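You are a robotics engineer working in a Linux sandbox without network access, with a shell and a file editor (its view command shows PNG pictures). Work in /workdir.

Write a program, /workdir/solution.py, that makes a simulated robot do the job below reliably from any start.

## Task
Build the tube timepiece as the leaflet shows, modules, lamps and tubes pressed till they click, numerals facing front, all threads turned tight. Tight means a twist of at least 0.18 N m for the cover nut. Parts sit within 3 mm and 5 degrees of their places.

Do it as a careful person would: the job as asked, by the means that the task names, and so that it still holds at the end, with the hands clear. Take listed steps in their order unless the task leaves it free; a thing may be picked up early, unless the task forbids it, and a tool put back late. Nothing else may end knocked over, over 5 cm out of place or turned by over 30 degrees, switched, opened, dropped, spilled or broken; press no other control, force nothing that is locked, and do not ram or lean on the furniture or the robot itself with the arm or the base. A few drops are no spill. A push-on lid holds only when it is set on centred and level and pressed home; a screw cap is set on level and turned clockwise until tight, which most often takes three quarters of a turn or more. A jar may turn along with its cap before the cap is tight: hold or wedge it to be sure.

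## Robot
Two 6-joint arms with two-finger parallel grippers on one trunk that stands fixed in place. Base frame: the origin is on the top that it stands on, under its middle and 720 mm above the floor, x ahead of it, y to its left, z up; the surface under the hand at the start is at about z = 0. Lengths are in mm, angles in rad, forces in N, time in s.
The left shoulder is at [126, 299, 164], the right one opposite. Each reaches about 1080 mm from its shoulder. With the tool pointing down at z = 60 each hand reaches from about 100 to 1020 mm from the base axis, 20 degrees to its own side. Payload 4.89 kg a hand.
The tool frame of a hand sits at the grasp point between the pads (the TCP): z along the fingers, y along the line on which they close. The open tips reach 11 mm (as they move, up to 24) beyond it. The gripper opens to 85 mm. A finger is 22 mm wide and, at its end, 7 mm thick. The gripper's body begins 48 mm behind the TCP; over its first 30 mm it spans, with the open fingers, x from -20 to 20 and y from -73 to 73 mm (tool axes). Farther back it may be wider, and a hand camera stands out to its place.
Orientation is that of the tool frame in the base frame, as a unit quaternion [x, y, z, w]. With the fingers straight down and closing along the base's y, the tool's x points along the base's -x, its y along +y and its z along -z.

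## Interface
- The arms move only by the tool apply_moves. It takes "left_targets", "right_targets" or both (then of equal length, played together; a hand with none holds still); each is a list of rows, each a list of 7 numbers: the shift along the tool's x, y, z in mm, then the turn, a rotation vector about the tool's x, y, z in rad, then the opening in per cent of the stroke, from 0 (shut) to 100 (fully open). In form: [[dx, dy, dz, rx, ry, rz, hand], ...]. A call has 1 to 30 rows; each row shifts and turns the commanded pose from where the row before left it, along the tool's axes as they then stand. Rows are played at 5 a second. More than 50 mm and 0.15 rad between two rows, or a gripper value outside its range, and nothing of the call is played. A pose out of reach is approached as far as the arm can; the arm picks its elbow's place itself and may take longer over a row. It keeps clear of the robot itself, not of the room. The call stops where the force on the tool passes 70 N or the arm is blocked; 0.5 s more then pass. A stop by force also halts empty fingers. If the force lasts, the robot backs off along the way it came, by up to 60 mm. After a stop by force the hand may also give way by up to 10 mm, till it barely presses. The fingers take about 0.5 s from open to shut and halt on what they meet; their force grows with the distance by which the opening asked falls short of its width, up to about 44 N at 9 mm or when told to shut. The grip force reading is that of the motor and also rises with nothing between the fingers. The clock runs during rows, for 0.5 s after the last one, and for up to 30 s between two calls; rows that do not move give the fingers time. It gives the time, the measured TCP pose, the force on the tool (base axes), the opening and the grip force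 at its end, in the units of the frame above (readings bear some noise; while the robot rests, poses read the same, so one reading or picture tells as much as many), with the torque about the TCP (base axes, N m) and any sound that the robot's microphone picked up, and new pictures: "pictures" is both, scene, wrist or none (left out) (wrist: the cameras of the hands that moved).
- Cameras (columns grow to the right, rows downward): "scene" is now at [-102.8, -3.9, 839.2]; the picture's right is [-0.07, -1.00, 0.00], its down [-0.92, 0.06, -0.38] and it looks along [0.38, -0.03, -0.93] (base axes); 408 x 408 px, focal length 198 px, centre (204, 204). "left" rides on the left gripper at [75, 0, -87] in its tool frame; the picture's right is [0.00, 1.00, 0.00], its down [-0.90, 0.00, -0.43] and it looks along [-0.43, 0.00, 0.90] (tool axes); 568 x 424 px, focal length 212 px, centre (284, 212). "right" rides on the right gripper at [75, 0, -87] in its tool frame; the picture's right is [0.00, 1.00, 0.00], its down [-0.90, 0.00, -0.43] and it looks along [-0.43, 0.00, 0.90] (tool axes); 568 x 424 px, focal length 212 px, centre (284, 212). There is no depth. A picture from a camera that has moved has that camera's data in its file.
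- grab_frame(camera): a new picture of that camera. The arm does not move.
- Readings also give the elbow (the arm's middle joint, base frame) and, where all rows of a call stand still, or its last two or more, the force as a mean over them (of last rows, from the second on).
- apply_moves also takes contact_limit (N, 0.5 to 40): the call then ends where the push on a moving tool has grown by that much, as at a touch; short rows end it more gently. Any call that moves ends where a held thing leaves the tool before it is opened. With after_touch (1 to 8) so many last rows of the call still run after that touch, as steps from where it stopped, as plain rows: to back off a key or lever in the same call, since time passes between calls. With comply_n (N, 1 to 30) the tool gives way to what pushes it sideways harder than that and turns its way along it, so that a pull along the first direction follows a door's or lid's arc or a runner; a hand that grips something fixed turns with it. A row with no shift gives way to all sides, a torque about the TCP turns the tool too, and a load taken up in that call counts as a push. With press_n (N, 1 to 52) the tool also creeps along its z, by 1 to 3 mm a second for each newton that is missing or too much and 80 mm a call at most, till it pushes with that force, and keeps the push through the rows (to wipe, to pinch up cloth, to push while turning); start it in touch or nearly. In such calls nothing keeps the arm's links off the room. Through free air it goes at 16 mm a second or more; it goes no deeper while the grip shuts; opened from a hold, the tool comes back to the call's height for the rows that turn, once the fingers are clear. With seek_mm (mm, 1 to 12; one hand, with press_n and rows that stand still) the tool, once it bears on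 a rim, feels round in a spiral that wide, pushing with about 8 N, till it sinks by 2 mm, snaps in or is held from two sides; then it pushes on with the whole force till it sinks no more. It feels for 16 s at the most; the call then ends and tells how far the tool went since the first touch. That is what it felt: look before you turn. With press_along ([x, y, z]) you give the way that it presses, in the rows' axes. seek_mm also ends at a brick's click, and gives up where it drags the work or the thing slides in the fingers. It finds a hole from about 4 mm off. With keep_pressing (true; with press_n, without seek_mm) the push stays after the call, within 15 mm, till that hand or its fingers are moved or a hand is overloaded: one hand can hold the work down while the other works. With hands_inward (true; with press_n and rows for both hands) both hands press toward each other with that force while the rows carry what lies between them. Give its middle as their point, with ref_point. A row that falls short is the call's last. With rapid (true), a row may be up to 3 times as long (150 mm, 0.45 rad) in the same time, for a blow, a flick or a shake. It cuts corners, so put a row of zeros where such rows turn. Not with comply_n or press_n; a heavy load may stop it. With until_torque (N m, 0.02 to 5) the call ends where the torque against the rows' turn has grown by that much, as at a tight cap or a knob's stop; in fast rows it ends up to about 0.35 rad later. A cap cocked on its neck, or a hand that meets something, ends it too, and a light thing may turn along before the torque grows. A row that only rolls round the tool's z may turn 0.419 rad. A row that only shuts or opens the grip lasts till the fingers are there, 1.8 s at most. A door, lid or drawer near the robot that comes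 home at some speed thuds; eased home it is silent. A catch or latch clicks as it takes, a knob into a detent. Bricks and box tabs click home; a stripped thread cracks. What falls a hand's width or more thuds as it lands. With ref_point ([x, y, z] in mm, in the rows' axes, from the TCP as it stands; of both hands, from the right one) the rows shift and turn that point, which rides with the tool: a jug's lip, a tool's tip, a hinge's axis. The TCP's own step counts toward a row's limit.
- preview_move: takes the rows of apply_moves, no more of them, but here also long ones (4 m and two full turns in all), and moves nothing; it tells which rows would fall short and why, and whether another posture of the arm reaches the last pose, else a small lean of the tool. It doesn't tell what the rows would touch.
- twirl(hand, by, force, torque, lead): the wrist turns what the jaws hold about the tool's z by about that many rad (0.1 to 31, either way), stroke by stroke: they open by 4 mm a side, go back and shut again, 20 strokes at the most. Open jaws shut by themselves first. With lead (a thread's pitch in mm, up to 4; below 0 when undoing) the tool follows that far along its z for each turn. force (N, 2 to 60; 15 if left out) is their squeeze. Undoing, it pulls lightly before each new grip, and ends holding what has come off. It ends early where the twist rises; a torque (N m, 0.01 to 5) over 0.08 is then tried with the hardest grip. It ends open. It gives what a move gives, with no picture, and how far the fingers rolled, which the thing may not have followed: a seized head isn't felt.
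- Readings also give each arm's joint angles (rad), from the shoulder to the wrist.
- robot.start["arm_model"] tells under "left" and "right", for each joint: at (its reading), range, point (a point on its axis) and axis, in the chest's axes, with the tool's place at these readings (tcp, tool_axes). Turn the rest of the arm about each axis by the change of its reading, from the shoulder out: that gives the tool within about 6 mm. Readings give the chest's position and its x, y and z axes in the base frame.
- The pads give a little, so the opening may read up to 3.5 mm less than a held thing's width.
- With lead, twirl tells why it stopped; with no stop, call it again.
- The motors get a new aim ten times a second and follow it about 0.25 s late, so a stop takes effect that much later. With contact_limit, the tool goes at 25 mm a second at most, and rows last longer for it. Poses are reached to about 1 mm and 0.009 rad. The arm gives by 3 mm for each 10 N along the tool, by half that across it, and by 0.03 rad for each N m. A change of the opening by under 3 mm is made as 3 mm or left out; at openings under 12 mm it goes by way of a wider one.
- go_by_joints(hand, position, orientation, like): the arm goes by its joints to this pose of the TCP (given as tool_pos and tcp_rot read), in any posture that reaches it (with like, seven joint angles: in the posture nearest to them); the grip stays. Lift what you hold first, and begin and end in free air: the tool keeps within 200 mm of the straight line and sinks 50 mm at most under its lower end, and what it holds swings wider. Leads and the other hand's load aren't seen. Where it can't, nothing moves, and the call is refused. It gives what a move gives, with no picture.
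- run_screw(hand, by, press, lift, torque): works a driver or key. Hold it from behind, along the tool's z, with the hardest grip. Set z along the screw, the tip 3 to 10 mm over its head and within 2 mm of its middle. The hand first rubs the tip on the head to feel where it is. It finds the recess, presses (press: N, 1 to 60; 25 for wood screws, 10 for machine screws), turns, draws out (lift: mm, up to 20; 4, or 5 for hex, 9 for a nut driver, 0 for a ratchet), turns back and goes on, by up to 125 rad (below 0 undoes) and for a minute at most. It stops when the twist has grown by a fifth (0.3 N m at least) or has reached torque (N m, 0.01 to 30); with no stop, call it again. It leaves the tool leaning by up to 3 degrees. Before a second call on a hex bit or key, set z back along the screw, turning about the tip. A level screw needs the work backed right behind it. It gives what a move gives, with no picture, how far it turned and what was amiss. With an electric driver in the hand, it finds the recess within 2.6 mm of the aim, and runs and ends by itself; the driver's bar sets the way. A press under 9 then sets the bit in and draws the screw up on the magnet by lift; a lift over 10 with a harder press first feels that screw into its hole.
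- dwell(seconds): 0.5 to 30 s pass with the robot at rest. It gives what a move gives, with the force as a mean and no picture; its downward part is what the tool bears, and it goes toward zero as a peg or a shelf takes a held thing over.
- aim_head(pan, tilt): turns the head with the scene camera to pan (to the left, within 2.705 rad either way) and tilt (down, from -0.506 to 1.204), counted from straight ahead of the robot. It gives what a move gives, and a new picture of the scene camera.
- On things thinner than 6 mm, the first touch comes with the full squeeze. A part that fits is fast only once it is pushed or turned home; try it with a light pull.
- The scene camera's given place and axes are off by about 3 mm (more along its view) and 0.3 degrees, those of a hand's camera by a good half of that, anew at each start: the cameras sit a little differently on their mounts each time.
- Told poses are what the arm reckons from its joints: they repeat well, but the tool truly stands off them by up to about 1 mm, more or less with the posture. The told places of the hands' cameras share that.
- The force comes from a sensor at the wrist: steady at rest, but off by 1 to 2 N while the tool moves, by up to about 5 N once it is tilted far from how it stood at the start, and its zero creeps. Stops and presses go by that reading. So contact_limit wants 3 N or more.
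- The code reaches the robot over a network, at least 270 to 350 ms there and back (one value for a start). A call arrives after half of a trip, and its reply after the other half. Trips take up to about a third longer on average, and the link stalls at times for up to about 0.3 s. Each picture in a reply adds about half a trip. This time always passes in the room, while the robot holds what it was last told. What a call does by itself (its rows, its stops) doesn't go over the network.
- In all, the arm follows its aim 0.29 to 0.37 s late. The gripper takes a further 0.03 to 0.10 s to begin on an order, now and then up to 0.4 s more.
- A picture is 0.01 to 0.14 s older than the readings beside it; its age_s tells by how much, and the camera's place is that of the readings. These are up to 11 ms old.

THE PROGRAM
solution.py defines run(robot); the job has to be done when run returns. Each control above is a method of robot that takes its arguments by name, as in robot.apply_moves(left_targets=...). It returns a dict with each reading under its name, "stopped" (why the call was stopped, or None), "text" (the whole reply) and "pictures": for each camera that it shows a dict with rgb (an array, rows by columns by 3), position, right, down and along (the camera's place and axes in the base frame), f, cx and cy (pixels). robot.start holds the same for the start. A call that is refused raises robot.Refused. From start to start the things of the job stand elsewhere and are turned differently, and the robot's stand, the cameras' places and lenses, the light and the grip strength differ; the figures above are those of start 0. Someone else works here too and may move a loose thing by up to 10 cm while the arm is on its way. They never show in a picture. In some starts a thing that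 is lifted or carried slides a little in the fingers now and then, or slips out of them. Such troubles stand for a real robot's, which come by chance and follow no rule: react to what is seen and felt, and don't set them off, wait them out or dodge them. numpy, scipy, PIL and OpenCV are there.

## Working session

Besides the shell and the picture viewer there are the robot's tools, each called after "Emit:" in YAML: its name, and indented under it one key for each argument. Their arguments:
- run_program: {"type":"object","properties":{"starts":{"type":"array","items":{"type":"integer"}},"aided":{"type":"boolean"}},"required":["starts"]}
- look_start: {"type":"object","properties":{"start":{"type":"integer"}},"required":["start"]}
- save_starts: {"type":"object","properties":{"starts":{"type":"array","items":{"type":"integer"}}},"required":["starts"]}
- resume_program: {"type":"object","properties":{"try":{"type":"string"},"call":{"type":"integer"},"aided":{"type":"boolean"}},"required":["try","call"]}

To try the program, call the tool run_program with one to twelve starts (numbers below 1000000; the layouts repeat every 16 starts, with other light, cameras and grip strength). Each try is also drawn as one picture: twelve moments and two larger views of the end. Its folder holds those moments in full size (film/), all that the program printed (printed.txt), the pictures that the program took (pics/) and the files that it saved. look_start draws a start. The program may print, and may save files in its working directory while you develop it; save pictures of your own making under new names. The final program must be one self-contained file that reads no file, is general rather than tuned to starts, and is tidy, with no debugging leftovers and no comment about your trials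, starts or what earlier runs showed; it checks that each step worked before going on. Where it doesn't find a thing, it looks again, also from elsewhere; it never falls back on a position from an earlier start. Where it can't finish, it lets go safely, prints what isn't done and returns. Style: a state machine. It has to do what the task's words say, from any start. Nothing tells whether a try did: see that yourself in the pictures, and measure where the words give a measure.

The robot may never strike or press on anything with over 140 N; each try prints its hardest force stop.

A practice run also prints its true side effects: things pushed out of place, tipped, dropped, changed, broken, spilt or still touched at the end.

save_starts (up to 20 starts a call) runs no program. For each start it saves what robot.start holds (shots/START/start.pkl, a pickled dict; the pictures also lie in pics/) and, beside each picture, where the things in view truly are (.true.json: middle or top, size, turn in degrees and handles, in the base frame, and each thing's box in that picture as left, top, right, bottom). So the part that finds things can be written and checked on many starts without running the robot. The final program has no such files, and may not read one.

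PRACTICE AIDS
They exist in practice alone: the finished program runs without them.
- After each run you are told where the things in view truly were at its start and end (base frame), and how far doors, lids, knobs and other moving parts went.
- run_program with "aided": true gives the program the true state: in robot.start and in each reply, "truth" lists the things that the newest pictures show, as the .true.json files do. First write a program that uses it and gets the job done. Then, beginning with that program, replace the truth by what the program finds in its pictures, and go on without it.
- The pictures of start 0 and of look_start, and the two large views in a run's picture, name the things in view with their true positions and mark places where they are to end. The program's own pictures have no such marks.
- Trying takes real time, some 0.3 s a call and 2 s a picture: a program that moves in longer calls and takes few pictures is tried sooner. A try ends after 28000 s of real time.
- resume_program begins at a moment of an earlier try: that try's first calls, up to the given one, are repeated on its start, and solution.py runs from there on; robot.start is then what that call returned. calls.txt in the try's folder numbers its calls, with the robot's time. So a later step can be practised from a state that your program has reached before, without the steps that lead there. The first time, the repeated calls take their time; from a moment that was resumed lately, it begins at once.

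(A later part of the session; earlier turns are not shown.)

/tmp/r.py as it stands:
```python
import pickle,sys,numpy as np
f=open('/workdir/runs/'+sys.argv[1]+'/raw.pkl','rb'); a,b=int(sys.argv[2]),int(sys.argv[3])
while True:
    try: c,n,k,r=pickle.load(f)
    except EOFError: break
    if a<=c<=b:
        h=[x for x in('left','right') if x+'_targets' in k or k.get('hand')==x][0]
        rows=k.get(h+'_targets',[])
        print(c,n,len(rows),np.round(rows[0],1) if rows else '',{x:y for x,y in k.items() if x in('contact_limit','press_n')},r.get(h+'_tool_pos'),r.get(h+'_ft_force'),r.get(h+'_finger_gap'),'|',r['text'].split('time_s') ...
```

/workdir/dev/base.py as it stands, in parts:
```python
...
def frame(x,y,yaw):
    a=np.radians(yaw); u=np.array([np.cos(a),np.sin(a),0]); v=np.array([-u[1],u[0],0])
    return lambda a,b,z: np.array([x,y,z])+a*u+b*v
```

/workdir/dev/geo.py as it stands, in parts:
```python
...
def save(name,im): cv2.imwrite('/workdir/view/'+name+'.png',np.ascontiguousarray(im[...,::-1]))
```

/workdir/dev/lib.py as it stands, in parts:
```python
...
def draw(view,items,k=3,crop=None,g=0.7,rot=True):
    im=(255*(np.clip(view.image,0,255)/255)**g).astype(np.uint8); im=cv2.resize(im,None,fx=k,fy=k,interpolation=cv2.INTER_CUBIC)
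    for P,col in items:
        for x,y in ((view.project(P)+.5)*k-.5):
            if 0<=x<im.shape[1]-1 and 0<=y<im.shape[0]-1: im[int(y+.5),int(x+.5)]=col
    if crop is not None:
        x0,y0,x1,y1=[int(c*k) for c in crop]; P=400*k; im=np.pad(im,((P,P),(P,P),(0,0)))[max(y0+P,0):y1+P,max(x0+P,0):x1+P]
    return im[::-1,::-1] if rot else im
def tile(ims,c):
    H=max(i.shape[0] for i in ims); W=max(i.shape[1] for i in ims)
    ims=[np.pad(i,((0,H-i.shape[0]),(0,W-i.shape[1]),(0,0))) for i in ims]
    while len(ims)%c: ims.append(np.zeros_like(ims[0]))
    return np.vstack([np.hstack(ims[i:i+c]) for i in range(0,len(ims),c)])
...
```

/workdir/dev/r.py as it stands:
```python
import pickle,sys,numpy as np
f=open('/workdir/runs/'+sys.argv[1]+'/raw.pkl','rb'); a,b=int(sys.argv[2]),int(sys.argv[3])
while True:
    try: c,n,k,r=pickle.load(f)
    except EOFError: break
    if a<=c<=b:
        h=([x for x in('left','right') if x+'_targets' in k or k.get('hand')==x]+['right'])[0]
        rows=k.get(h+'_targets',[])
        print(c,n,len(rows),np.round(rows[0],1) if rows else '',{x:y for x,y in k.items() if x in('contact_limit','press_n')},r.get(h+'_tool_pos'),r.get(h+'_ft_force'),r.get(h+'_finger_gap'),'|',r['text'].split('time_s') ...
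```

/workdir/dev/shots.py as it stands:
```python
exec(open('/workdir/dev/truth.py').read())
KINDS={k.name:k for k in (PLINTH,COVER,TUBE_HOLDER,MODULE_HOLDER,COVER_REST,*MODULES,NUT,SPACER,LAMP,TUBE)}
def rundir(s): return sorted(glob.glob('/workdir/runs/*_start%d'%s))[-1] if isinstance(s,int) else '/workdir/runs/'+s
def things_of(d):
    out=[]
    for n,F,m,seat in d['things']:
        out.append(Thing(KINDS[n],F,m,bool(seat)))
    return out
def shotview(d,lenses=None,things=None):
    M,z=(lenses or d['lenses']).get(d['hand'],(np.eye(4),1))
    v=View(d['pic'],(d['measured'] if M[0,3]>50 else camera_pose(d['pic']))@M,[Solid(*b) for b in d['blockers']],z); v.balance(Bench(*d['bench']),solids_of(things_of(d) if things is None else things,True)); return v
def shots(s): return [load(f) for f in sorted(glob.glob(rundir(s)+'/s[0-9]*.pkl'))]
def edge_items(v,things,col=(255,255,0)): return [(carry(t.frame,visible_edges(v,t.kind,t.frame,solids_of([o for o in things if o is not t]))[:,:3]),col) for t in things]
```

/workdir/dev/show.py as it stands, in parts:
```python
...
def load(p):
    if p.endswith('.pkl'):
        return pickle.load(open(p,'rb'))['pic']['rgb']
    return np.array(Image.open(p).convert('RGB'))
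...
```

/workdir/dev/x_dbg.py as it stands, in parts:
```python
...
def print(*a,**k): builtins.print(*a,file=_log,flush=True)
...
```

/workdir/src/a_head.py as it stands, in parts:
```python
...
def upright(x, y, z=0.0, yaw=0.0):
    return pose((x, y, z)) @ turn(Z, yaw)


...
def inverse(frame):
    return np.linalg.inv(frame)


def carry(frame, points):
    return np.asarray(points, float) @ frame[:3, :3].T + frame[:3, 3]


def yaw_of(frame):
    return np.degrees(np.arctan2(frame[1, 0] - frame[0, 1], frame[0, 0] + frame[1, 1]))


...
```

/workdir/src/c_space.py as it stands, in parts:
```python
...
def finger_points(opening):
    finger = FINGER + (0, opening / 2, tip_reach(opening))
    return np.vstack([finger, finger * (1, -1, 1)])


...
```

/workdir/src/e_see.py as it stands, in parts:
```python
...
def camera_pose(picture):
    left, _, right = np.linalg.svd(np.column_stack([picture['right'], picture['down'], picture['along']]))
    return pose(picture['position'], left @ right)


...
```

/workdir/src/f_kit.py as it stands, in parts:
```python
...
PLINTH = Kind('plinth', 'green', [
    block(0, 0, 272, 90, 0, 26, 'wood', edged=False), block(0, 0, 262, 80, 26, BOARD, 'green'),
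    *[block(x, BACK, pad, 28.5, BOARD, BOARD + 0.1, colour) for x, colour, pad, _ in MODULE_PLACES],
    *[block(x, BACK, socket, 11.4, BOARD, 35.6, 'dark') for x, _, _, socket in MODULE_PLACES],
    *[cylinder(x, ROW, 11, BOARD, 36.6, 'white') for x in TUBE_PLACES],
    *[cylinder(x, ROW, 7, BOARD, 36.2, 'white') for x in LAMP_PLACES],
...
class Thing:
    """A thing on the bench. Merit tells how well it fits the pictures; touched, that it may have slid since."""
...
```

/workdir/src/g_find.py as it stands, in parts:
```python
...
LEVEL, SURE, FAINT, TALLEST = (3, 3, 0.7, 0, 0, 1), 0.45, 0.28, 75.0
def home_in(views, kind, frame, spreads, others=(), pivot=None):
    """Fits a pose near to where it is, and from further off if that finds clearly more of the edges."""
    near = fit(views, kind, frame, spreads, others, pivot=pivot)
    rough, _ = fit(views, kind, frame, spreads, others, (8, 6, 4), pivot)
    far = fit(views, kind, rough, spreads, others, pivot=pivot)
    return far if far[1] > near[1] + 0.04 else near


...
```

```bash
cd /workdir && grep -h "lens" runs/052_*/log.txt | cut -c1-150; grep -n "TRUE\|hover" runs/052_start109/log.txt | head -30 | cut -c1-120; cat dev/x_dbg.py | head -120
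```

```text
left lens [ 0.75  0.4  -2.23] [ 0.05 -0.3   0.11] 1.0020 0.75 [183.52   3.67] 59.71
right lens [-0.72 -1.44  2.14] [-0.25  0.04 -0.26] 1.0021 0.85 [183.83   3.51] 59.96
left lens [-0.85 -1.76  2.79] [0.09 0.07 0.2 ] 1.0002 0.84 [178.08  45.65] -105.17
right lens [-1.52  0.23  3.18] [ 0.3  -0.05  0.28] 0.9996 0.79 [178.7   46.13] -105.11
left lens [ 1.57 -0.55  0.88] [ 0.05  0.04 -0.13] 1.0040 0.78 [142.04  33.35] 101.65
right lens [ 0.78 -2.11  2.23] [ 0.15  0.31 -0.04] 1.0024 0.79 [142.13  33.12] 101.82
left lens [-0.66  1.11  0.99] [ 0.05 -0.15  0.05] 0.9989 0.85 [173.68 243.76] 7.27
right lens [0.03 1.76 1.43] [-0.1  -0.19  0.3 ] 1.0008 0.84 [173.74 243.8 ] 7.24
left lens [ 0.64 -0.99 -2.41] [-0.12  0.    0.39] 1.0071 0.84 [147.71   9.45] -85.63
right lens [-1.86 -1.91  1.06] [ 0.36 -0.01  0.27] 0.9981 0.83 [147.3    9.24] -85.48
left lens [-3.08 -8.61 -1.29] [ 0.68  1.67 -3.62] 0.9923 0.69 [213.5  109.25] 80.13
right lens [ 0.69 -0.1  -0.59] [-0.1  -0.06  0.01] 1.0009 0.80 [214.81 107.66] 76.02
left lens [ 0.5  -0.11 -1.74] [ 0.11  0.43 -0.19] 0.9948 0.77 [185.37 -70.26] -73.54
right lens [ 0.57  1.27 -3.78] [0.11 0.03 0.21] 0.9978 0.85 [185.55 -70.03] -74.09
left lens [-0.64  0.57 -0.83] [-0.23  0.16  0.15] 1.0023 0.87 [166.28 193.87] -34.14
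right lens [ 0.44 -0.44 -1.74] [ 0.13  0.11 -0.03] 0.9989 0.82 [165.99 193.84] -34.11
left lens [-3.01  2.01  2.32] [ 0.27 -0.45  0.34] 0.9950 0.84 [188.23  86.06] -124.29
right lens [1.11 0.57 2.87] [ 0.02  0.01 -0.28] 1.0013 0.84 [188.56  86.98] -123.91
left lens [-0.29  2.41  0.22] [-0.11 -0.18  0.18] 1.0017 0.85 [185.53  -0.5 ] 123.02
right lens [ 1.38 -1.69  1.76] [-0.18  0.11 -0.01] 1.0063 0.82 [185.33  -1.41] 123.17
left lens [ 1.78  0.05 -0.49] [-0.09 -0.19  0.17] 1.0023 0.85 [166.24 193.72] -34.24
right lens [-1.25 -0.35  4.11] [ 0.12  0.11 -0.06] 0.9972 0.85 [166.88 193.73] -34.09
85:      hover 0.8697863226729403 [-0.74  0.01  0.  ] 0.49362895480315044
89:      TRUE supply module off(tool) [-1.1  0.4 -0.6] dyaw -0 tilt 1/1
93:      TRUE supply module off(tool) [-0.7 -0.3 -0.5] dyaw 0 tilt 1/1
110:      hover 0.7038459119012661 [0.24 0.19 0.  ] 0.5923208278472469
114:      TRUE controller module off(tool) [-0.3  1.1 -1.1] dyaw 0 tilt 4/0
118:      TRUE controller module off(tool) [-0.4 -0.6 -0.5] dyaw -2 tilt 4/1
136:      hover 0.7559861416201703 [-0.26 -0.06  0.  ] 0.1716274832014849
140:      TRUE timekeeper module off(tool) [-0.1 -0.6 -0.1] dyaw 1 tilt 1/1
144:      TRUE timekeeper module off(tool) [-0.2  0.  -0.3] dyaw 1 tilt 1/1
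149:      TRUE timekeeper module off(tool) [-0.8  0.3 -0.3] dyaw 1 tilt 1/1
172:      hover 0.9352775860988822 [0.51 2.22 0.  ] 0.0
176:      TRUE cover spacer off(tool) [ 3.2  0.2 -0.2] dyaw 18 tilt 0/0
180:      TRUE cover spacer off(tool) [ 3.5  0.9 -0.3] dyaw 18 tilt 1/1
185:      TRUE cover spacer off(tool) [ 3.   0.7 -0.5] dyaw 18 tilt 0/0
202:      hover 0.8092168964186486 [-0.07 -0.38  0.  ] 0.0
206:      TRUE cover spacer off(tool) [-1.1 -0.3 -0. ] dyaw 133 tilt 1/1
210:      TRUE cover spacer off(tool) [ 0.3  0.5 -0.7] dyaw 133 tilt 1/1
227:      hover 0.6808700774135841 [-0.21  0.23  0.  ] 0.010371695611970789
231:      TRUE clock cover off(tool) [ 0.3 -0.2 -1.1] dyaw 180 tilt 1/1
235:      TRUE clock cover off(tool) [-0.   0.1 -0.7] dyaw 180 tilt 1/1
256:      hover 0.8399022173277346 [-0.86  2.94  0.  ] 0.0
260:      TRUE cover nut off(tool) [ 2.7 -0.3 -0.2] dyaw 3 tilt 0/0
264:      TRUE cover nut off(tool) [ 2.8  0.8 -0. ] dyaw 3 tilt 0/0
270:      TRUE cover nut off(tool) [2.8 0.8 0.1] dyaw 3 tilt 0/0
301:      hover 0.807913129709112 [2.79 1.52 0.  ] 0.0
305:      TRUE cover nut off(tool) [ 2.7  0.1 -0.4] dyaw 79 tilt 0/0
309:      TRUE cover nut off(tool) [ 3.   1.4 -0.1] dyaw 79 tilt 0/0
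315:      TRUE cover nut off(tool) [2.7 1.  1.9] dyaw 79 tilt 0/0
320:      TRUE cover nut off(tool) [2.8 1.1 1.8] dyaw 79 tilt 0/0
343:      TRUE cover nut off(tool) [0.2 0.4 8.6] dyaw 135 tilt 0/0


import pickle, time, traceback
np.set_printoptions(precision=2, suppress=True, linewidth=200)
import builtins
_log=open('log.txt','w')
def print(*a,**k): builtins.print(*a,file=_log,flush=True)
def pack(solids): return [(s.frame,s.half,s.radius) for s in solids]
_shoot=Cell.shoot; _count=[0]; _last=[None]
def shoot(self):
    shot=_shoot(self); a=self.arm; c=self.chart
    pickle.dump(dict(hand=shot.hand,pic=shot.picture,blockers=pack(shot.blockers),aim=a.aim,measured=a.measured,truth=_truth[0],gap=a.gap,lenses=self.lenses,taken=_builder[0].taken,pinch=_builder[0].grasp and _builder[0].grasp.pinch.point,bench=(c.bench.far,c.bench.left),things=[(t.kind.name,t.frame,t.merit,t.seated) for t in c.things],load=c.load and c.things.index(c.load),held=c.held,t=a.reply['time_s']),open('s%03d.pkl'%_count[0],'wb'))
    print('   shot',_count[0],shot.hand,'t',a.reply['time_s'],a.aim[:3,3],'yaw %.0f lean %.0f'%(yaw_of(a.aim@DOWN),lean_of(a.aim@DOWN)),flush=True); _count[0]+=1
    if _truth[0] and c.load:
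        F=a.measured@_builder[0].taken; mid=carry(F,c.load.kind.middle); name=_names[c.load.kind]
        T=sorted([t for t in _truth[0] if t['name']==name],key=lambda t:np.linalg.norm(t['centre']-mid))
        if T: t=T[0]; print('      TRUE',name,'off(tool)',((t['centre']-mid)@a.measured[:3,:3]).round(1),'dyaw %.0f'%wrap(t['yaw']-yaw_of(F)),'tilt %s/%.0f'%(t['tilt'],lean_of(F)))
        else: print('      TRUE none')
    return shot
Cell.shoot=shoot
_states=open('states.pkl','wb'); _raw=open('raw.pkl','wb')
_KINDS={k.name:k for k in list(globals().values()) if isinstance(k,Kind)}
def _plain(o,memo):
    if isinstance(o,Kind): return ('#kind',o.name)
    if isinstance(o,Spy): return ('#robot',)
    if type(o).__name__ in ('Builder','Cell','Arm','Chart','Bench','Thing','Grasp','Pinch'):
        if id(o) in memo: return ('#ref',id(o))
        memo[id(o)]=1
        return ('#obj',id(o),type(o).__name__,{k:_plain(v,memo) for k,v in vars(o).items()})
    if isinstance(o,dict): return {k:_plain(v,memo) for k,v in o.items() if k not in('pictures','truth','text','arm_model')}
    if isinstance(o,(list,tuple)): return type(o)(_plain(v,memo) for v in o)
    return o
def _revive(o,memo,robot):
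    if isinstance(o,tuple) and o and isinstance(o[0],str) and o[0][0]=='#':
        if o[0]=='#kind': return _KINDS[o[1]]
        if o[0]=='#robot': return robot
        if o[0]=='#ref': return memo[o[1]]
        r=memo[o[1]]=object.__new__(globals()[o[2]]); r.__dict__.update({k:_revive(v,memo,robot) for k,v in o[3].items()}); return r
    if isinstance(o,dict): return {k:_revive(v,memo,robot) for k,v in o.items()}
    if isinstance(o,(list,tuple)): return type(o)(_revive(v,memo,robot) for v in o)
    return o
def _trace(name):
    f=getattr(Builder,name)
    def g(self):
        t0=time.process_time()
        pickle.dump((_calls[0],name,_plain(self,{})),_states); _states.flush()
        if 'STOP' in globals() and STOP(self,name): print('STOP'); self.open=[]; return None
        try: return f(self)
        finally:
            th=self.thing; x=''
            if name in('survey',): x='; '.join('%s %s y%.0f t%.0f m%.2f'%(t.kind.name[:8],t.frame[:3,3].round(),yaw_of(t.frame),lean_of(t.frame),t.merit) for t in self.chart.things)
            if name in('locate','read_tube'): x='%s %s y%.0f t%.0f m%.2f'%(th.kind.name,th.frame[:3,3],yaw_of(th.frame),lean_of(th.frame),th.merit)
            if name[:4]=='plan' and self.grasp and self.open: G=self.grasp; x='%s seat %s cost %.0f lean %.0f/%.0f open %.0f'%(G.hand,self.seat,G.cost,lean_of(th.frame@inverse(G.held)@DOWN),lean_of(self.place@inverse(G.held)@DOWN),G.opening)
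            if name not in('choose','bring','align','set_in','release','press_home','fetch','face_front'): print('['+name+']','t',self.arm.reply['time_s'],'call',_calls[0],'cpu %.1f'%(time.process_time()-t0),x)
    g.__name__=name; setattr(Builder,name,g)
for _n in 'prepare survey choose search locate read_tube plan plan_detour plan_turn plan_rough plan_anew fetch take back_out bring align press_board set_down set_in press_home face_front screw release check recover review lay_aside stand_up'.split(): _trace(_n)
_calls=[0]; _truth=[None]; _builder=[None]
_names={SUPPLY:'supply module',CONTROLLER:'controller module',TIMEKEEPER:'timekeeper module',SPACER:'cover spacer',COVER:'clock cover',NUT:'cover nut',LAMP:'dot lamp',TUBE:'digit tube'}
class Spy:
    def __init__(s,r): s.r=r; s.start=r.start; s.Refused=r.Refused
    def __getattr__(s,n):
        def f(**k):
            _calls[0]+=1
            try: rep=getattr(s.r,n)(**k); t=rep['text']
            except s.Refused as e:
                pickle.dump((_calls[0],n,k,{'text':'REFUSED %s'%e}),_raw); print('      ! REFUSED',n,_calls[0],e); raise
            pickle.dump((_calls[0],n,k,{a:b for a,b in rep.items() if a not in('pictures','truth')}),_raw); _raw.flush()
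            if n!='preview_move' and (rep.get('stopped') and 'force on the tool changed' not in rep['stopped'] or 'heard' in t): print('      !',n,_calls[0],rep.get('stopped'),re.findall(r'heard: (.*)',t))
            if k.get('pictures') and rep.get('truth'): _truth[0]=rep['truth']['things'] if isinstance(rep['truth'],dict) and 'things' in rep['truth'] else rep['truth']
            return rep
        return f
def run(robot):
    if 'SNAP' not in globals(): _builder[0]=Builder(Spy(robot))
    try:
        if 'SNAP' in globals():
            call,name,plain=pickle.loads(__import__('base64').b64decode(SNAP)); b=_builder[0]=_revive(plain,{},Spy(robot)); _calls[0]=call
            if 'patch' in globals(): name=patch(b) or name
            b.prepare,first=(lambda: (b.__dict__.pop('prepare'),getattr(b,name))[1]),None
        _builder[0].run()
    except Exception: print(traceback.format_exc()[-2500:]); builtins.print(traceback.format_exc()[-200:])
```

```bash
cd /workdir && sed -n 1,30p runs/052_start109/log.txt | cut -c1-160; cat dev/c3.py | head -70; ls runs/052_start109 | grep -v "^s[0-9]"
```

```text
[prepare] t 11.2 call 8 cpu 0.7 
   shot 0 left t 34.8 [196.  92. 233.] yaw -135 lean 2
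      host 0.86 [ 5.41 -2.75 -0.93] 1.1 afresh
   shot 1 left t 43.2 [181.  55. 120.] yaw 0 lean 3
      host 0.87 [ 2.67  8.17 -0.  ] 0.0 afresh
   shot 2 left t 48.9 [211. 171. 120.] yaw -30 lean 3
      host 0.86 [ 1.46 -2.29  0.19] 0.1 afresh
   shot 3 left t 57.5 [228.  76. 123.] yaw 105 lean 8
      host 0.88 [-8.6   0.85 -0.08] -0.1 afresh
left lens [-3.08 -8.61 -1.29] [ 0.68  1.67 -3.62] 0.9923 0.69 [213.5  109.25] 80.13
   shot 4 left t 65.1 [253. 362. 235.] yaw 180 lean 2
   shot 5 left t 72.1 [272. 116. 235.] yaw 75 lean 2
   shot 6 right t 98.1 [231.  99. 233.] yaw -30 lean 2
      host 0.75 [ 1.97 -1.86 -0.34] -4.1 afresh
   shot 7 right t 105.3 [192.  39. 121.] yaw 60 lean 3
      host 0.80 [ 0.01  1.22 -0.34] -0.1 afresh
   shot 8 right t 113.0 [249. 151. 121.] yaw 165 lean 3
      host 0.79 [-1.67 -0.66  0.24] 0.1 afresh
   shot 9 right t 118.9 [252.  70. 114.] yaw 135 lean 20
      host 0.87 [0.16 0.69 0.32] -0.1 afresh
right lens [ 0.69 -0.1  -0.59] [-0.1  -0.06  0.01] 1.0009 0.80 [214.81 107.66] 76.02
   shot 10 right t 125.8 [ 264. -144.  235.] yaw 105 lean 2
   shot 11 right t 131.8 [ 275. -405.  235.] yaw 60 lean 2
      supply module [203.  24.   8.] 0.09(z38 t35 y-29) 0.00(z19 t180 y0) 0.00(z2 t35 y-45) 0.09(z29 t35 y-31) 0.08(z51 t113 y-32)
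      supply module [ 322. -305.    8.] 0.58(z0 t0 y-98) 0.67(z7 t0 y-98) 0.49(z2 t35 y-104) 0.38(z2 t35 y-92) 0.39(z14 t113 y-105) 0.45(z19 t180 y90)
      supply module [ 360. -299.    8.] 0.16(z19 t180 y0) 0.19(z14 t113 y-124) 0.17(z14 t113 y69) 0.23(z7 t0 y-94) 0.21(z0 t0 y-93) 0.14(z2 t35 y-121)
      supply module [196.  16.   8.] 0.00(z19 t180 y0) 0.07(z46 t180 y180) 0.11(z55 t180 y0)
      supply module [ 352. -299.    8.] 0.23(z7 t0 y-94) 0.23(z0 t0 y-95) 0.14(z2 t35 y-82) 0.15(z2 t35 y-83) 0.17(z14 t113 y66) 0.20(z14 t113 y-121)
      controller module [ 332. -233.    8.] 0.33(z2 t35 y-103) 0.33(z0 t0 y-98) 0.37(z7 t0 y-98) 0.29(z2 t35 y-92)
      controller module [ 355. -243.    8.] 0.24(z0 t0 y-95) 0.18(z7 t0 y-96) 0.17(z16 t180 y180) 0.07(z2 t35 y-174) 0.28(z14 t113 y102) 0.12(z2 t35 y-77)
exec(open('/workdir/dev/lib.py').read()); exec(open('/workdir/dev/shots.py').read())
def why(hand,tool):
    q=joints_for(hand,tool); S=forward(hand,q)[1]; O=forward(HANDS[hand=='right'],PARKED)[1]; N=list(LINKS)
    g=np.where(MAY_MEET,gaps(S,S)-RADII[:,None]-RADII,999); i,j=np.unravel_index(g.argmin(),g.shape)
    h=gaps(S,O)-RADII[:,None]-RADII; k,l=np.unravel_index(h.argmin(),h.shape)
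    m=gaps(S,MAST[:,:3])-RADII[:,None]-MAST[:,3]; a,b=np.unravel_index(m.argmin(),m.shape)
    return 'q %s self %.0f %s-%s other %.0f %s-%s mast %.0f %s-%d'%(q,g.min(),N[LINK_OF[i]],N[LINK_OF[j]],h.min(),N[LINK_OF[k]],N[LINK_OF[l]],m.min(),N[LINK_OF[a]],b)
import re
def shot_after(run,line,state='[locate]',nth=1):
    L=open('/workdir/runs/%s/log.txt'%run).read().split('\n'); n=None
    for l in L[line:]:
        if l.startswith('   shot'): n=int(l.split()[1])
        if l.startswith(state):
            nth-=1
            if not nth: return n,l
def pic_of(run,n,kind=None,w=90,k=3,at=None):
    d=load('/workdir/runs/%s/s%03d.pkl'%(run,n)); v=shotview(d); T=things_of(d)
    return draw(v,edge_items(v,[t for t in T if t.kind is kind]),k,around(v,at,w))
calls.txt
film
film.png
log.txt
pics
printed.txt
raw.pkl
solution.py
states.pkl
```

```bash
cd /workdir && cat src/e_see.py | sed -n 150,275p
```

```text
        return self.eye + rays * (height - self.eye[2]) / np.minimum(rays[..., 2:], -1e-3)

    def inside(self, pixels, margin=3):
        size = np.array(self.image.shape[1::-1]) - 1
        return np.all((pixels > margin) & (pixels < size - margin), axis=-1)

    def scale(self, point):
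        """Pixels to the millimetre at this point."""
        return self.focal / max(carry(inverse(self.frame), point)[2], 20)

    def sample(self, pixels):
        where = np.moveaxis(pixels[..., ::-1], -1, 0)
        return np.stack([ndimage.map_coordinates(self.image[..., channel], where, order=1, mode='nearest')
                         for channel in range(3)], axis=-1)

    def look_up(self, layer, points):
        """The values of a layer over the picture at these points, and zero outside of the picture."""
        where = np.moveaxis(self.project(points)[..., ::-1], -1, 0)
        return ndimage.map_coordinates(layer.astype(np.float32), where, order=1)

    def covered(self, solids, margin=0):
        """The pixels that these solids cover."""
        mask = np.zeros(self.image.shape[:2], np.uint8)
        for solid in solids:
            points = carry(inverse(self.frame), solid.corners())
            if points[:, 2].min() < 5:
                points = carry(inverse(self.frame), solid.points())
            if np.any(points[:, 2] > 5):
                fill(mask, self.pixels(points[points[:, 2] > 5]), 1)
        return cv2.dilate(mask, np.ones((2 * margin + 1,) * 2, np.uint8)) > 0

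    def balance(self, bench, solids):
        """Takes out the cast and brightness of the picture by the bare mat and bench in it."""
        pixels = np.argwhere((self.clear & ~self.covered(solids, 2))[::5, ::5])[:, ::-1] * 5
        points = self.ground(pixels, 0)
        off = self.tones[pixels[:, 1], pixels[:, 0]] - np.where(bench.on_mat(points)[:, None], MAT_TONE, BENCH_TONE)
        bare = bench.holds(points, -25)
        self.tones = self.tones - np.median(off[bare] if bare.sum() > 30 else off, axis=0).astype(np.float32)

    def paint(self, colour):
        """How well each pixel agrees with a colour, from 0 to 1."""
        if colour not in self.paints:
            paint, (red, blue, brightness) = PAINTS[colour], np.moveaxis(self.tones, -1, 0)
            saturation = np.hypot(red, blue)
            self.paints[colour] = np.minimum.reduce([
                within(np.degrees(np.arctan2(blue, red)), paint.hue, 10), within(brightness, paint.brightness, 0.25),
                within(saturation, paint.saturation, 0.01 + 0.25 * saturation), self.clear]).astype(np.float32)
        return self.paints[colour]

    def shows(self, points, solids=(), margin=0.6):
        """Which points are in the picture with nothing in the way."""
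        seen = self.inside(self.project(points))
        clutter, rays = Clutter([*self.blockers, *solids], hollow=True), self.eye - points
        lengths = np.linalg.norm(rays, axis=1)
        travelled = np.full(len(points), 2.5)
        for _ in range(45):
            open_ = np.flatnonzero(seen & (travelled < lengths - 25))
            if not len(open_):
                break
            room = clutter.distances(points[open_] + rays[open_] * (travelled / lengths)[open_, None])
            seen[open_] = room > np.minimum(margin, 0.1 * travelled[open_] - 0.3)
            travelled[open_] += np.maximum(room, 1.2)
        return seen

    def across(self, edges, relative):
        """The edges' pixels and their outward normals in the picture."""
        points = carry(relative, edges[:, :3])
        pixels = self.pixels(points)
        along = self.pixels(points + 0.1 * edges[:, 3:6] @ relative[:3, :3].T) - pixels
        out = self.pixels(points + 0.1 * edges[:, 6:9] @ relative[:3, :3].T) - pixels
        normals = along[:, ::-1] * (1, -1) / (np.linalg.norm(along, axis=1, keepdims=True) + 1e-9)
        return pixels, normals * np.where((normals * out).sum(1, keepdims=True) < 0, -1, 1)

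    def contrast(self, pixels, normals, tints):
        """How strongly the picture steps across each row of edge samples, in the way that its tint asks."""
        inner, outer = self.sample(pixels - 0.6 * normals), self.sample(pixels + 0.6 * normals)
        step = (inner - outer) / ((inner + outer).mean((-1, -2), keepdims=True) / 2 + 25)
        return np.where(np.any(tints != 0, axis=-1), (step * tints).sum(-1), np.sqrt((step ** 2).mean(-1)))

    def match(self, edges, relative, reach):
        """Looks across each edge sample for the step in the picture: its pixel, normal and weight."""
        pixels, normals = self.across(edges, relative)
        offsets = np.arange(-reach - 0.25, reach + 0.3, 0.25)
        response = self.contrast(pixels[:, None] + offsets[:, None] * normals[:, None], normals[:, None],
                                 edges[:, None, 9:])
        middle, before, after = response[:, 1:-1], response[:, :-2], response[:, 2:]
        peaks = np.where((middle >= before) & (middle > after), middle, 0)
        best = np.argmax(np.minimum(peaks, 0.25 + 0.1 * peaks) * np.exp(-0.5 * (offsets[1:-1] / reach) ** 2), axis=1)
        rows = np.arange(len(edges))
        low, top, high = before[rows, best], middle[rows, best], after[rows, best]
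        shift = offsets[best + 1] + np.clip(0.125 * (low - high) / np.minimum(low - 2 * top + high, -1e-6), -0.2, 0.2)
        return pixels + shift[:, None] * normals, normals, np.clip((peaks[rows, best] - 0.025) / 0.08, 0, 1)


def nudge(params):
    """A small motion from three shifts in mm and three turns in degrees."""
    return pose(params[:3], Rotation.from_rotvec(np.radians(params[3:6])).as_matrix())


def register(sights, spreads, reaches=(3.0, 2.0, 1.25)):
    """Fits parameters so that edges fall on the steps in the pictures.

    A sight is a view, its edges and a function from the parameters to the edges' frame as the camera
    has it. Spreads say how far each parameter may be expected to stray from zero. Returns the
    parameters, the share of edges that were found in place and how far each parameter is in doubt.
    """
    spreads = np.array(spreads, float)
    params, free = np.zeros(len(spreads)), np.flatnonzero(spreads)
    prior = np.diag(spreads[free] ** -2.0)
    for reach in reaches:
        matches = [view.match(edges, relative(params), reach) for view, edges, relative in sights]
        strengths = np.concatenate([strength for _, _, strength in matches])

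        def misses(trial):
            return np.concatenate([((view.pixels(carry(relative(trial), edges[:, :3])) - found) * normals).sum(1)
                                   for (view, edges, relative), (found, normals, _) in zip(sights, matches)])

        for tolerance in (reach / 2, reach / 3, reach / 4):
            miss = misses(params)
            slopes = np.column_stack([(misses(params + 0.01 * np.eye(len(params))[i]) - miss) / 0.01 for i in free])
            weights = strengths / (1 + (miss / tolerance) ** 2) / 0.6 ** 2
            normal = slopes.T @ (slopes * weights[:, None]) + prior
            params[free] -= np.linalg.solve(normal, slopes.T @ (weights * miss) + prior @ params[free])
    doubt = np.zeros(len(spreads))
    doubt[free] = np.sqrt(np.diag(np.linalg.inv(normal)))
    return params, float(np.mean((np.abs(misses(params)) < 0.7) & (strengths > 0.25))), doubt
```

```bash
cd /workdir && cat dev/shots.py | head -80; cat > dev/t10.py <<'EOF'
exec(open('/workdir/dev/c3.py').read())
for n in (0,1,2,3,6,7):
    d=load('/workdir/runs/052_start109/s%03d.pkl'%n)
    m=inverse(d['measured'])@camera_pose(d['pic'])
    L=d['lenses'][d['hand']][0]
    print(n,d['hand'],m[:3,3],L[:3,3],np.degrees(Rotation.from_matrix((inverse(m)@L)[:3,:3]).as_rotvec()),d['pic'].get('age_s'),d['pic']['f'],[ (t['centre'],t['yaw']) for t in (d['truth'] or []) if 'plinth' in t['name'] or 'base' in t['name']])
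EOF
python3 dev/t10.py
```

```text
exec(open('/workdir/dev/truth.py').read())
KINDS={k.name:k for k in (PLINTH,COVER,TUBE_HOLDER,MODULE_HOLDER,COVER_REST,*MODULES,NUT,SPACER,LAMP,TUBE)}
def rundir(s): return sorted(glob.glob('/workdir/runs/*_start%d'%s))[-1] if isinstance(s,int) else '/workdir/runs/'+s
def things_of(d):
    out=[]
    for n,F,m,seat in d['things']:
        out.append(Thing(KINDS[n],F,m,bool(seat)))
    return out
def shotview(d,lenses=None,things=None):
    M,z=(lenses or d['lenses']).get(d['hand'],(np.eye(4),1))
    v=View(d['pic'],(d['measured'] if M[0,3]>50 else camera_pose(d['pic']))@M,[Solid(*b) for b in d['blockers']],z); v.balance(Bench(*d['bench']),solids_of(things_of(d) if things is None else things,True)); return v
def shots(s): return [load(f) for f in sorted(glob.glob(rundir(s)+'/s[0-9]*.pkl'))]
def edge_items(v,things,col=(255,255,0)): return [(carry(t.frame,visible_edges(v,t.kind,t.frame,solids_of([o for o in things if o is not t]))[:,:3]),col) for t in things]
0 left [ 75.72   0.17 -86.87] [ 74.1   0.4 -87.1] [ 0.08 -0.01  0.03] 0.043 212.1 [([215.0, 108.0, 26.0], 76.0)]
1 left [ 74.57   0.3  -86.53] [ 74.1   0.4 -87.1] [ 0.08  0.   -0.08] 0.042 212.1 [([215.0, 108.0, 26.0], 76.0)]
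2 left [ 74.59   0.63 -86.65] [ 74.1   0.4 -87.1] [ 0.09 -0.04 -0.07] 0.039 212.1 [([215.0, 108.0, 26.0], 76.0)]
3 left [ 74.74  -0.93 -87.26] [ 74.1   0.4 -87.1] [ 0.02 -0.05 -0.06] 0.045 212.1 [([215.0, 108.0, 26.0], 76.0)]
6 right [ 74.45  -0.32 -87.35] [ 74.2  -0.4 -87. ] [ 0.05 -0.03 -0.01] 0.028 212.1 [([215.0, 108.0, 26.0], 76.0)]
7 right [ 75.11  -0.71 -87.18] [ 74.2  -0.4 -87. ] [ 0.11 -0.1  -0.03] 0.043 212.1 [([215.0, 108.0, 26.0], 76.0)]
```

```bash
cd /workdir && grep -H "lens" runs/*/log.txt | python3 -c "
import sys,re
n=0
for l in sys.stdin:
    v=[float(x) for x in re.findall(r'-?\d+\.\d*',l.split('lens')[1])]
    n+=1
    if len(v)>=8 and (max(map(abs,v[3:6]))>0.7 or max(map(abs,v[:2]))>4): print(l[5:150].strip())
print(n)"; python3 dev/r.py runs/052_start109 1 22 170 2>&1 | head -60
```

```text
052_start109/log.txt:left lens [-3.08 -8.61 -1.29] [ 0.68  1.67 -3.62] 0.9923 0.69 [213.5  109.25] 80.13
90
Traceback (most recent call last):
  File "/workdir/dev/r.py", line 2, in <module>
    f=open('/workdir/runs/'+sys.argv[1]+'/raw.pkl','rb'); a,b=int(sys.argv[2]),int(sys.argv[3])
FileNotFoundError: [Errno 2] No such file or directory: '/workdir/runs/runs/052_start109/raw.pkl'
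```

```bash
cd /workdir && python3 dev/r.py 052_start109 1 26 200 2>&1 | head -60; cat runs/052_start109/printed.txt | head; ls runs | grep "start\(13\|29\|45\|61\|77\|93\)$"
```

```text
1 aim_head 0  {} [474.4, 12.1, 329.5] [0.1, -0.1, -0.1] 85.0 | 
2 preview_move 18 [ -8.   34.8 -45.9  -0.1  -0.1  -0.1 100. ] {} None None None | every row is in reach
3 apply_moves 30 [ -4.8  17.5 -22.2  -0.   -0.1  -0.  100. ] {} [74.0, -42.7, 1123.2] [-1.1, 2.7, -1.0] 85.0 | 
4 apply_moves 6 [-32.3  25.  -16.7  -0.1  -0.1   0.  100. ] {} [-73.2, -237.8, 1172.3] [-2.2, 2.7, -0.6] 85.0 | 
5 preview_move 19 [-43.  -17.2 -45.9  -0.1  -0.1   0.1 100. ] {} None None None | every row is in reach
6 apply_moves 30 [-21.9  -7.2 -22.3  -0.   -0.1   0.  100. ] {} [62.3, 57.2, 1104.5] [-3.2, -1.4, 6.7] 85.0 | 
7 apply_moves 8 [-32.3 -14.4  -9.6   0.   -0.1  -0.1 100. ] {} [-74.1, 237.5, 1171.5] [-4.1, -2.8, 7.2] 85.0 | 
8 aim_head 0  {} [-73.1, -237.9, 1172.4] [-2.0, 3.0, -0.9] 85.0 | 
9 preview_move 17 [ 32.3   7.8   2.4  -0.    0.1   0.1 100. ] {} None None None | every row is in reach
10 apply_moves 30 [ 32.3   7.8   2.4  -0.    0.1   0.1 100. ] {} [249.7, 31.7, 334.2] [0.2, 1.2, 1.0] 85.0 | 
11 apply_moves 3 [  4.9 -33.8  26.9   0.1   0.    0.  100. ] {} [196.1, 92.2, 232.9] [0.1, 0.0, 0.3] 85.0 | 
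12 go_by_joints 0  {} [195.7, 91.9, 233.2] [0.5, -0.1, 0.0] 85.0 | 
13 apply_moves 1 [  0.   0.   0.   0.   0.  -0. 100.] {} [195.8, 91.9, 233.2] [0.4, -0.1, 0.2] 85.0 | 
14 preview_move 19 [ -2.2   2.3   6.2  -0.    0.   -0.1 100. ] {} None None None | every row is in reach
15 apply_moves 19 [ -2.2   2.3   6.2  -0.    0.   -0.1 100. ] {} [181.3, 55.0, 120.0] [0.0, 0.6, 0.1] 85.0 | 
16 go_by_joints 0  {} [181.3, 55.1, 120.0] [0.2, 0.6, 0.3] 85.0 | 
17 apply_moves 1 [  0.   0.   0.   0.  -0.   0. 100.] {} [181.3, 55.1, 120.0] [0.2, 0.3, 0.1] 85.0 | 
18 preview_move 5 [-13.4  31.2   0.7   0.    0.    0.1 100. ] {} None None None | every row is in reach
19 apply_moves 5 [-13.4  31.2   0.7   0.    0.    0.1 100. ] {} [210.5, 171.1, 119.8] [0.1, -0.8, -0.3] 85.0 | 
20 go_by_joints 0  {} [210.6, 171.0, 119.9] [0.1, -0.6, -0.6] 85.0 | 
21 apply_moves 1 [  0.   0.   0.  -0.  -0.  -0. 100.] {} [210.6, 171.0, 119.9] [0.5, -0.7, -0.3] 85.0 | 
22 preview_move 19 [ -3.4  -2.9   0.   -0.    0.   -0.1 100. ] {} None None None | every row is in reach
23 apply_moves 19 [ -3.4  -2.9   0.   -0.    0.   -0.1 100. ] {} [228.1, 76.1, 122.7] [0.1, 0.3, -0.6] 85.0 | 
24 go_by_joints 0  {} [228.1, 76.1, 122.7] [0.2, 0.2, -0.5] 85.0 | 
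25 apply_moves 1 [ -0.   0.   0.   0.  -0.  -0. 100.] {} [228.1, 76.1, 122.7] [0.1, 0.3, -0.7] 85.0 | 
26 preview_move 11 [-27.  -34.5  -7.5  -0.    0.   -0.1 100. ] {} None None None | every row is in reach
045_start29
046_start45
049_start77
```

```bash
cd /workdir && grep -n "^\[plan" runs/052_start109/log.txt | cut -c1-90 | head -24; cat > dev/t10.py <<'EOF'
exec(open('/workdir/dev/c3.py').read())
ims=[]
for run,n in (('052_start109',1),('052_start109',3),('052_start109',7),('049_start77',1)):
    d=load('/workdir/runs/%s/s%03d.pkl'%(run,n)); v=shotview(d)
    t=[t for t in d['truth'] if 'plinth' in t['name'] or 'base' in t['name']][0] if d['truth'] else None
    T=[Thing(PLINTH,upright(*t['centre'][:2],0,t['yaw']))] if t else things_of(d)[:1]
    it=edge_items(v,T)+[(carry(d['measured'],finger_points(d['gap'])),(255,0,0))]
    ims.append(draw(v,it,1))
save('t10',tile(ims,2))
EOF
python3 dev/t10.py
```

```text
83:[plan] t 174.7 call 69 cpu 0.0 right seat 0 cost 6 lean 0/0 open 46
108:[plan] t 233.7 call 103 cpu 0.0 right seat 1 cost 13 lean 4/1 open 33
134:[plan] t 296.1 call 138 cpu 0.0 right seat 2 cost 5 lean 0/0 open 32
168:[plan] t 367.6 call 180 cpu 0.2 left seat 4 cost 8 lean 0/0 open 26
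200:[plan] t 483.6 call 230 cpu 0.2 right seat 3 cost 2 lean 0/0 open 26
225:[plan] t 551.6 call 267 cpu 0.0 right seat 5 cost 4 lean 0/0 open 51
254:[plan] t 652.5 call 309 cpu 1.6 left seat 7 cost 73 lean 0/0 open 39
299:[plan] t 838.1 call 393 cpu 1.0 left seat 6 cost 30 lean 0/0 open 39
499:[plan] t 1270.1 call 630 cpu 1.5 left seat 6 cost 30 lean 0/0 open 39
518:[plan] t 1318.3 call 658 cpu 1.5 left seat 6 cost 30 lean 0/0 open 39
537:[plan] t 1355.4 call 681 cpu 0.0 left seat 6 cost 30 lean 0/0 open 39
538:[plan_rough] t 1355.4 call 681 cpu 0.8 left seat None cost 30 lean 0/0 open 50
552:[plan] t 1399.5 call 708 cpu 0.0 left seat None cost 30 lean 0/0 open 50
553:[plan_rough] t 1399.5 call 708 cpu 0.9 left seat None cost 30 lean 0/0 open 50
566:[plan] t 1443.9 call 735 cpu 0.0 left seat None cost 30 lean 0/0 open 50
567:[plan_rough] t 1443.9 call 735 cpu 1.0 left seat None cost 31 lean 0/0 open 51
576:[plan] t 1485.5 call 761 cpu 1.3 left seat 6 cost 30 lean 0/0 open 39
639:[plan] t 1670.0 call 851 cpu 0.3 right seat 8 cost 8 lean 0/0 open 25
685:[plan] t 1775.1 call 909 cpu 0.2 right seat 9 cost 2 lean 0/0 open 25
730:[plan] t 1852.6 call 959 cpu 0.1 right seat 15 cost 6 lean 0/0 open 31
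760:[plan] t 1919.0 call 995 cpu 0.1 right seat 10 cost 6 lean 0/0 open 31
791:[plan] t 1987.8 call 1033 cpu 0.3 left seat 12 cost 10 lean 0/0 open 31
824:[plan] t 2078.1 call 1076 cpu 0.2 left seat 11 cost 2 lean 0/0 open 31
856:[plan] t 2148.2 call 1113 cpu 0.2 left seat 13 cost 5 lean 0/0 open 31Traceback (most recent call last):
  File "/workdir/dev/t10.py", line 4, in <module>
    d=load('/workdir/runs/%s/s%03d.pkl'%(run,n)); v=shotview(d)
  File "<string>", line 6, in load
FileNotFoundError: [Errno 2] No such file or directory: '/workdir/runs/049_start77/s001.pkl'
```

```bash
cd /workdir && sed -i "s/('049_start77',1)/('052_start97',1)/" dev/t10.py && python3 dev/t10.py
```

```text
(no output)
```

View /workdir/view/t10.png

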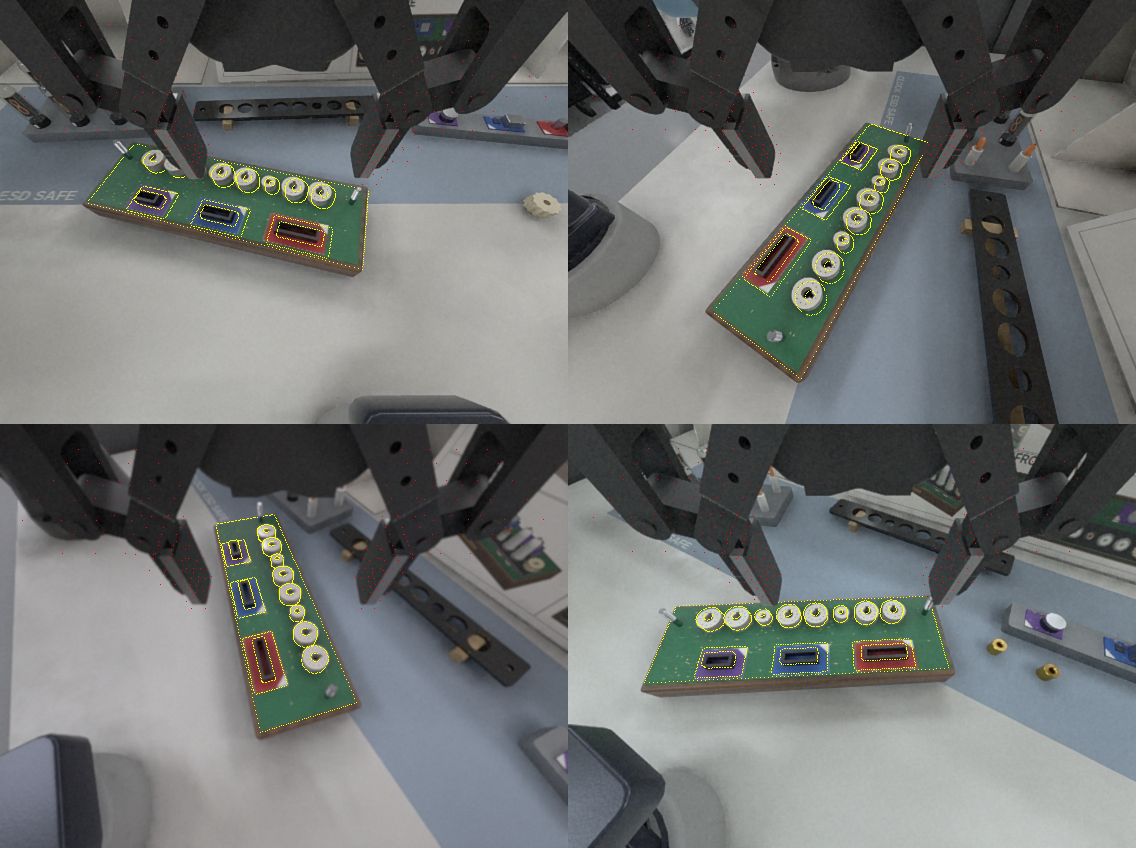

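```bash
cd /workdir && cat > dev/t10.py <<'EOF'
exec(open('/workdir/dev/c3.py').read())
for n in (0,1,2,3,4,5,6,7):
    d=load('/workdir/runs/052_start109/s%03d.pkl'%n); v=shotview(d)
    F=upright(215,108,0,76)
    f,s=home_in([v],PLINTH,F,LEVEL)
    t=things_of(d)[0]
    f2,s2=home_in([v],PLINTH,t.frame,LEVEL)
    print(n,f[:3,3],'%.1f %.2f'%(yaw_of(f),s),'| chart',t.frame[:3,3],'%.1f'%yaw_of(t.frame),'|',f2[:3,3],'%.1f %.2f'%(yaw_of(f2),s2), [(t['centre'],t['yaw']) for t in d['truth'] if 'plinth' in t['name'] or 'base' in t['name']])
EOF
python3 dev/t10.py; cat dev/lib.py | head -40
```

```text
0 [215.41 103.26  -0.9 ] 76.1 0.86 | chart [210. 106.   0.] 75.0 | [215.41 103.25  -0.93] 76.1 0.86 [([215.0, 108.0, 26.0], 76.0)]
1 [218.09 111.4   -0.96] 76.1 0.87 | chart [215.41 103.25  -0.93] 76.1 | [216.22 102.75  -1.55] 76.2 0.36 [([215.0, 108.0, 26.0], 76.0)]
2 [219.54 109.12  -0.77] 76.2 0.86 | chart [218.08 111.41  -0.93] 76.1 | [219.54 109.12  -0.76] 76.2 0.86 [([215.0, 108.0, 26.0], 76.0)]
3 [210.93 109.99  -0.85] 76.1 0.86 | chart [219.53 109.13  -0.74] 76.2 | [214.06 110.39  -1.87] 78.7 0.34 [([215.0, 108.0, 26.0], 76.0)]
4 [214.15 108.29  -0.02] 76.0 0.21 | chart [213.5  109.25   0.  ] 80.1 | [212.85 109.47   1.03] 80.2 0.24 [([215.0, 108.0, 26.0], 76.0)]
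5 [216.19 104.21   1.15] 80.0 0.86 | chart [213.5  109.25   0.  ] 80.1 | [216.19 104.21   1.15] 80.0 0.86 [([215.0, 108.0, 26.0], 76.0)]
6 [215.52 107.35  -0.3 ] 76.0 0.75 | chart [213.5  109.25   0.  ] 80.1 | [215.46 107.39  -0.34] 76.1 0.75 [([215.0, 108.0, 26.0], 76.0)]
7 [215.47 108.61  -0.69] 76.0 0.80 | chart [215.46 107.39  -0.34] 76.1 | [215.48 108.62  -0.7 ] 76.0 0.80 [([215.0, 108.0, 26.0], 76.0)]
import glob,pickle,sys,json,os
for f in sorted(glob.glob('/workdir/src/*.py')): exec(compile(open(f).read(),f,'exec'))
np.set_printoptions(precision=2,suppress=True,linewidth=200)
def save(name,im): cv2.imwrite('/workdir/view/'+name+'.png',np.ascontiguousarray(np.clip(im,0,255).astype(np.uint8)[...,::-1]))
MOUNT0=pose((75,0,-87),np.array([[0,-np.cos(.4443),-np.sin(.4443)],[1,0,0],[0,-np.sin(.4443),np.cos(.4443)]]))
def load(p): return pickle.load(open(p,'rb'))
def draw(view,items,k=3,crop=None,g=0.7,rot=True):
    im=(255*(np.clip(view.image,0,255)/255)**g).astype(np.uint8); im=cv2.resize(im,None,fx=k,fy=k,interpolation=cv2.INTER_CUBIC)
    for P,col in items:
        for x,y in ((view.project(P)+.5)*k-.5):
            if 0<=x<im.shape[1]-1 and 0<=y<im.shape[0]-1: im[int(y+.5),int(x+.5)]=col
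    if crop is not None:
        x0,y0,x1,y1=[int(c*k) for c in crop]; P=400*k; im=np.pad(im,((P,P),(P,P),(0,0)))[max(y0+P,0):y1+P,max(x0+P,0):x1+P]
    return im[::-1,::-1] if rot else im
def tile(ims,c):
    H=max(i.shape[0] for i in ims); W=max(i.shape[1] for i in ims)
    ims=[np.pad(i,((0,H-i.shape[0]),(0,W-i.shape[1]),(0,0))) for i in ims]
    while len(ims)%c: ims.append(np.zeros_like(ims[0]))
    return np.vstack([np.hstack(ims[i:i+c]) for i in range(0,len(ims),c)])
def around(view,p,w,h=None):
    c=view.project(np.array(p,float)); h=h or w; x,y=int(c[0]),int(c[1]); return (x-w,y-h,x+w,y+h)
```

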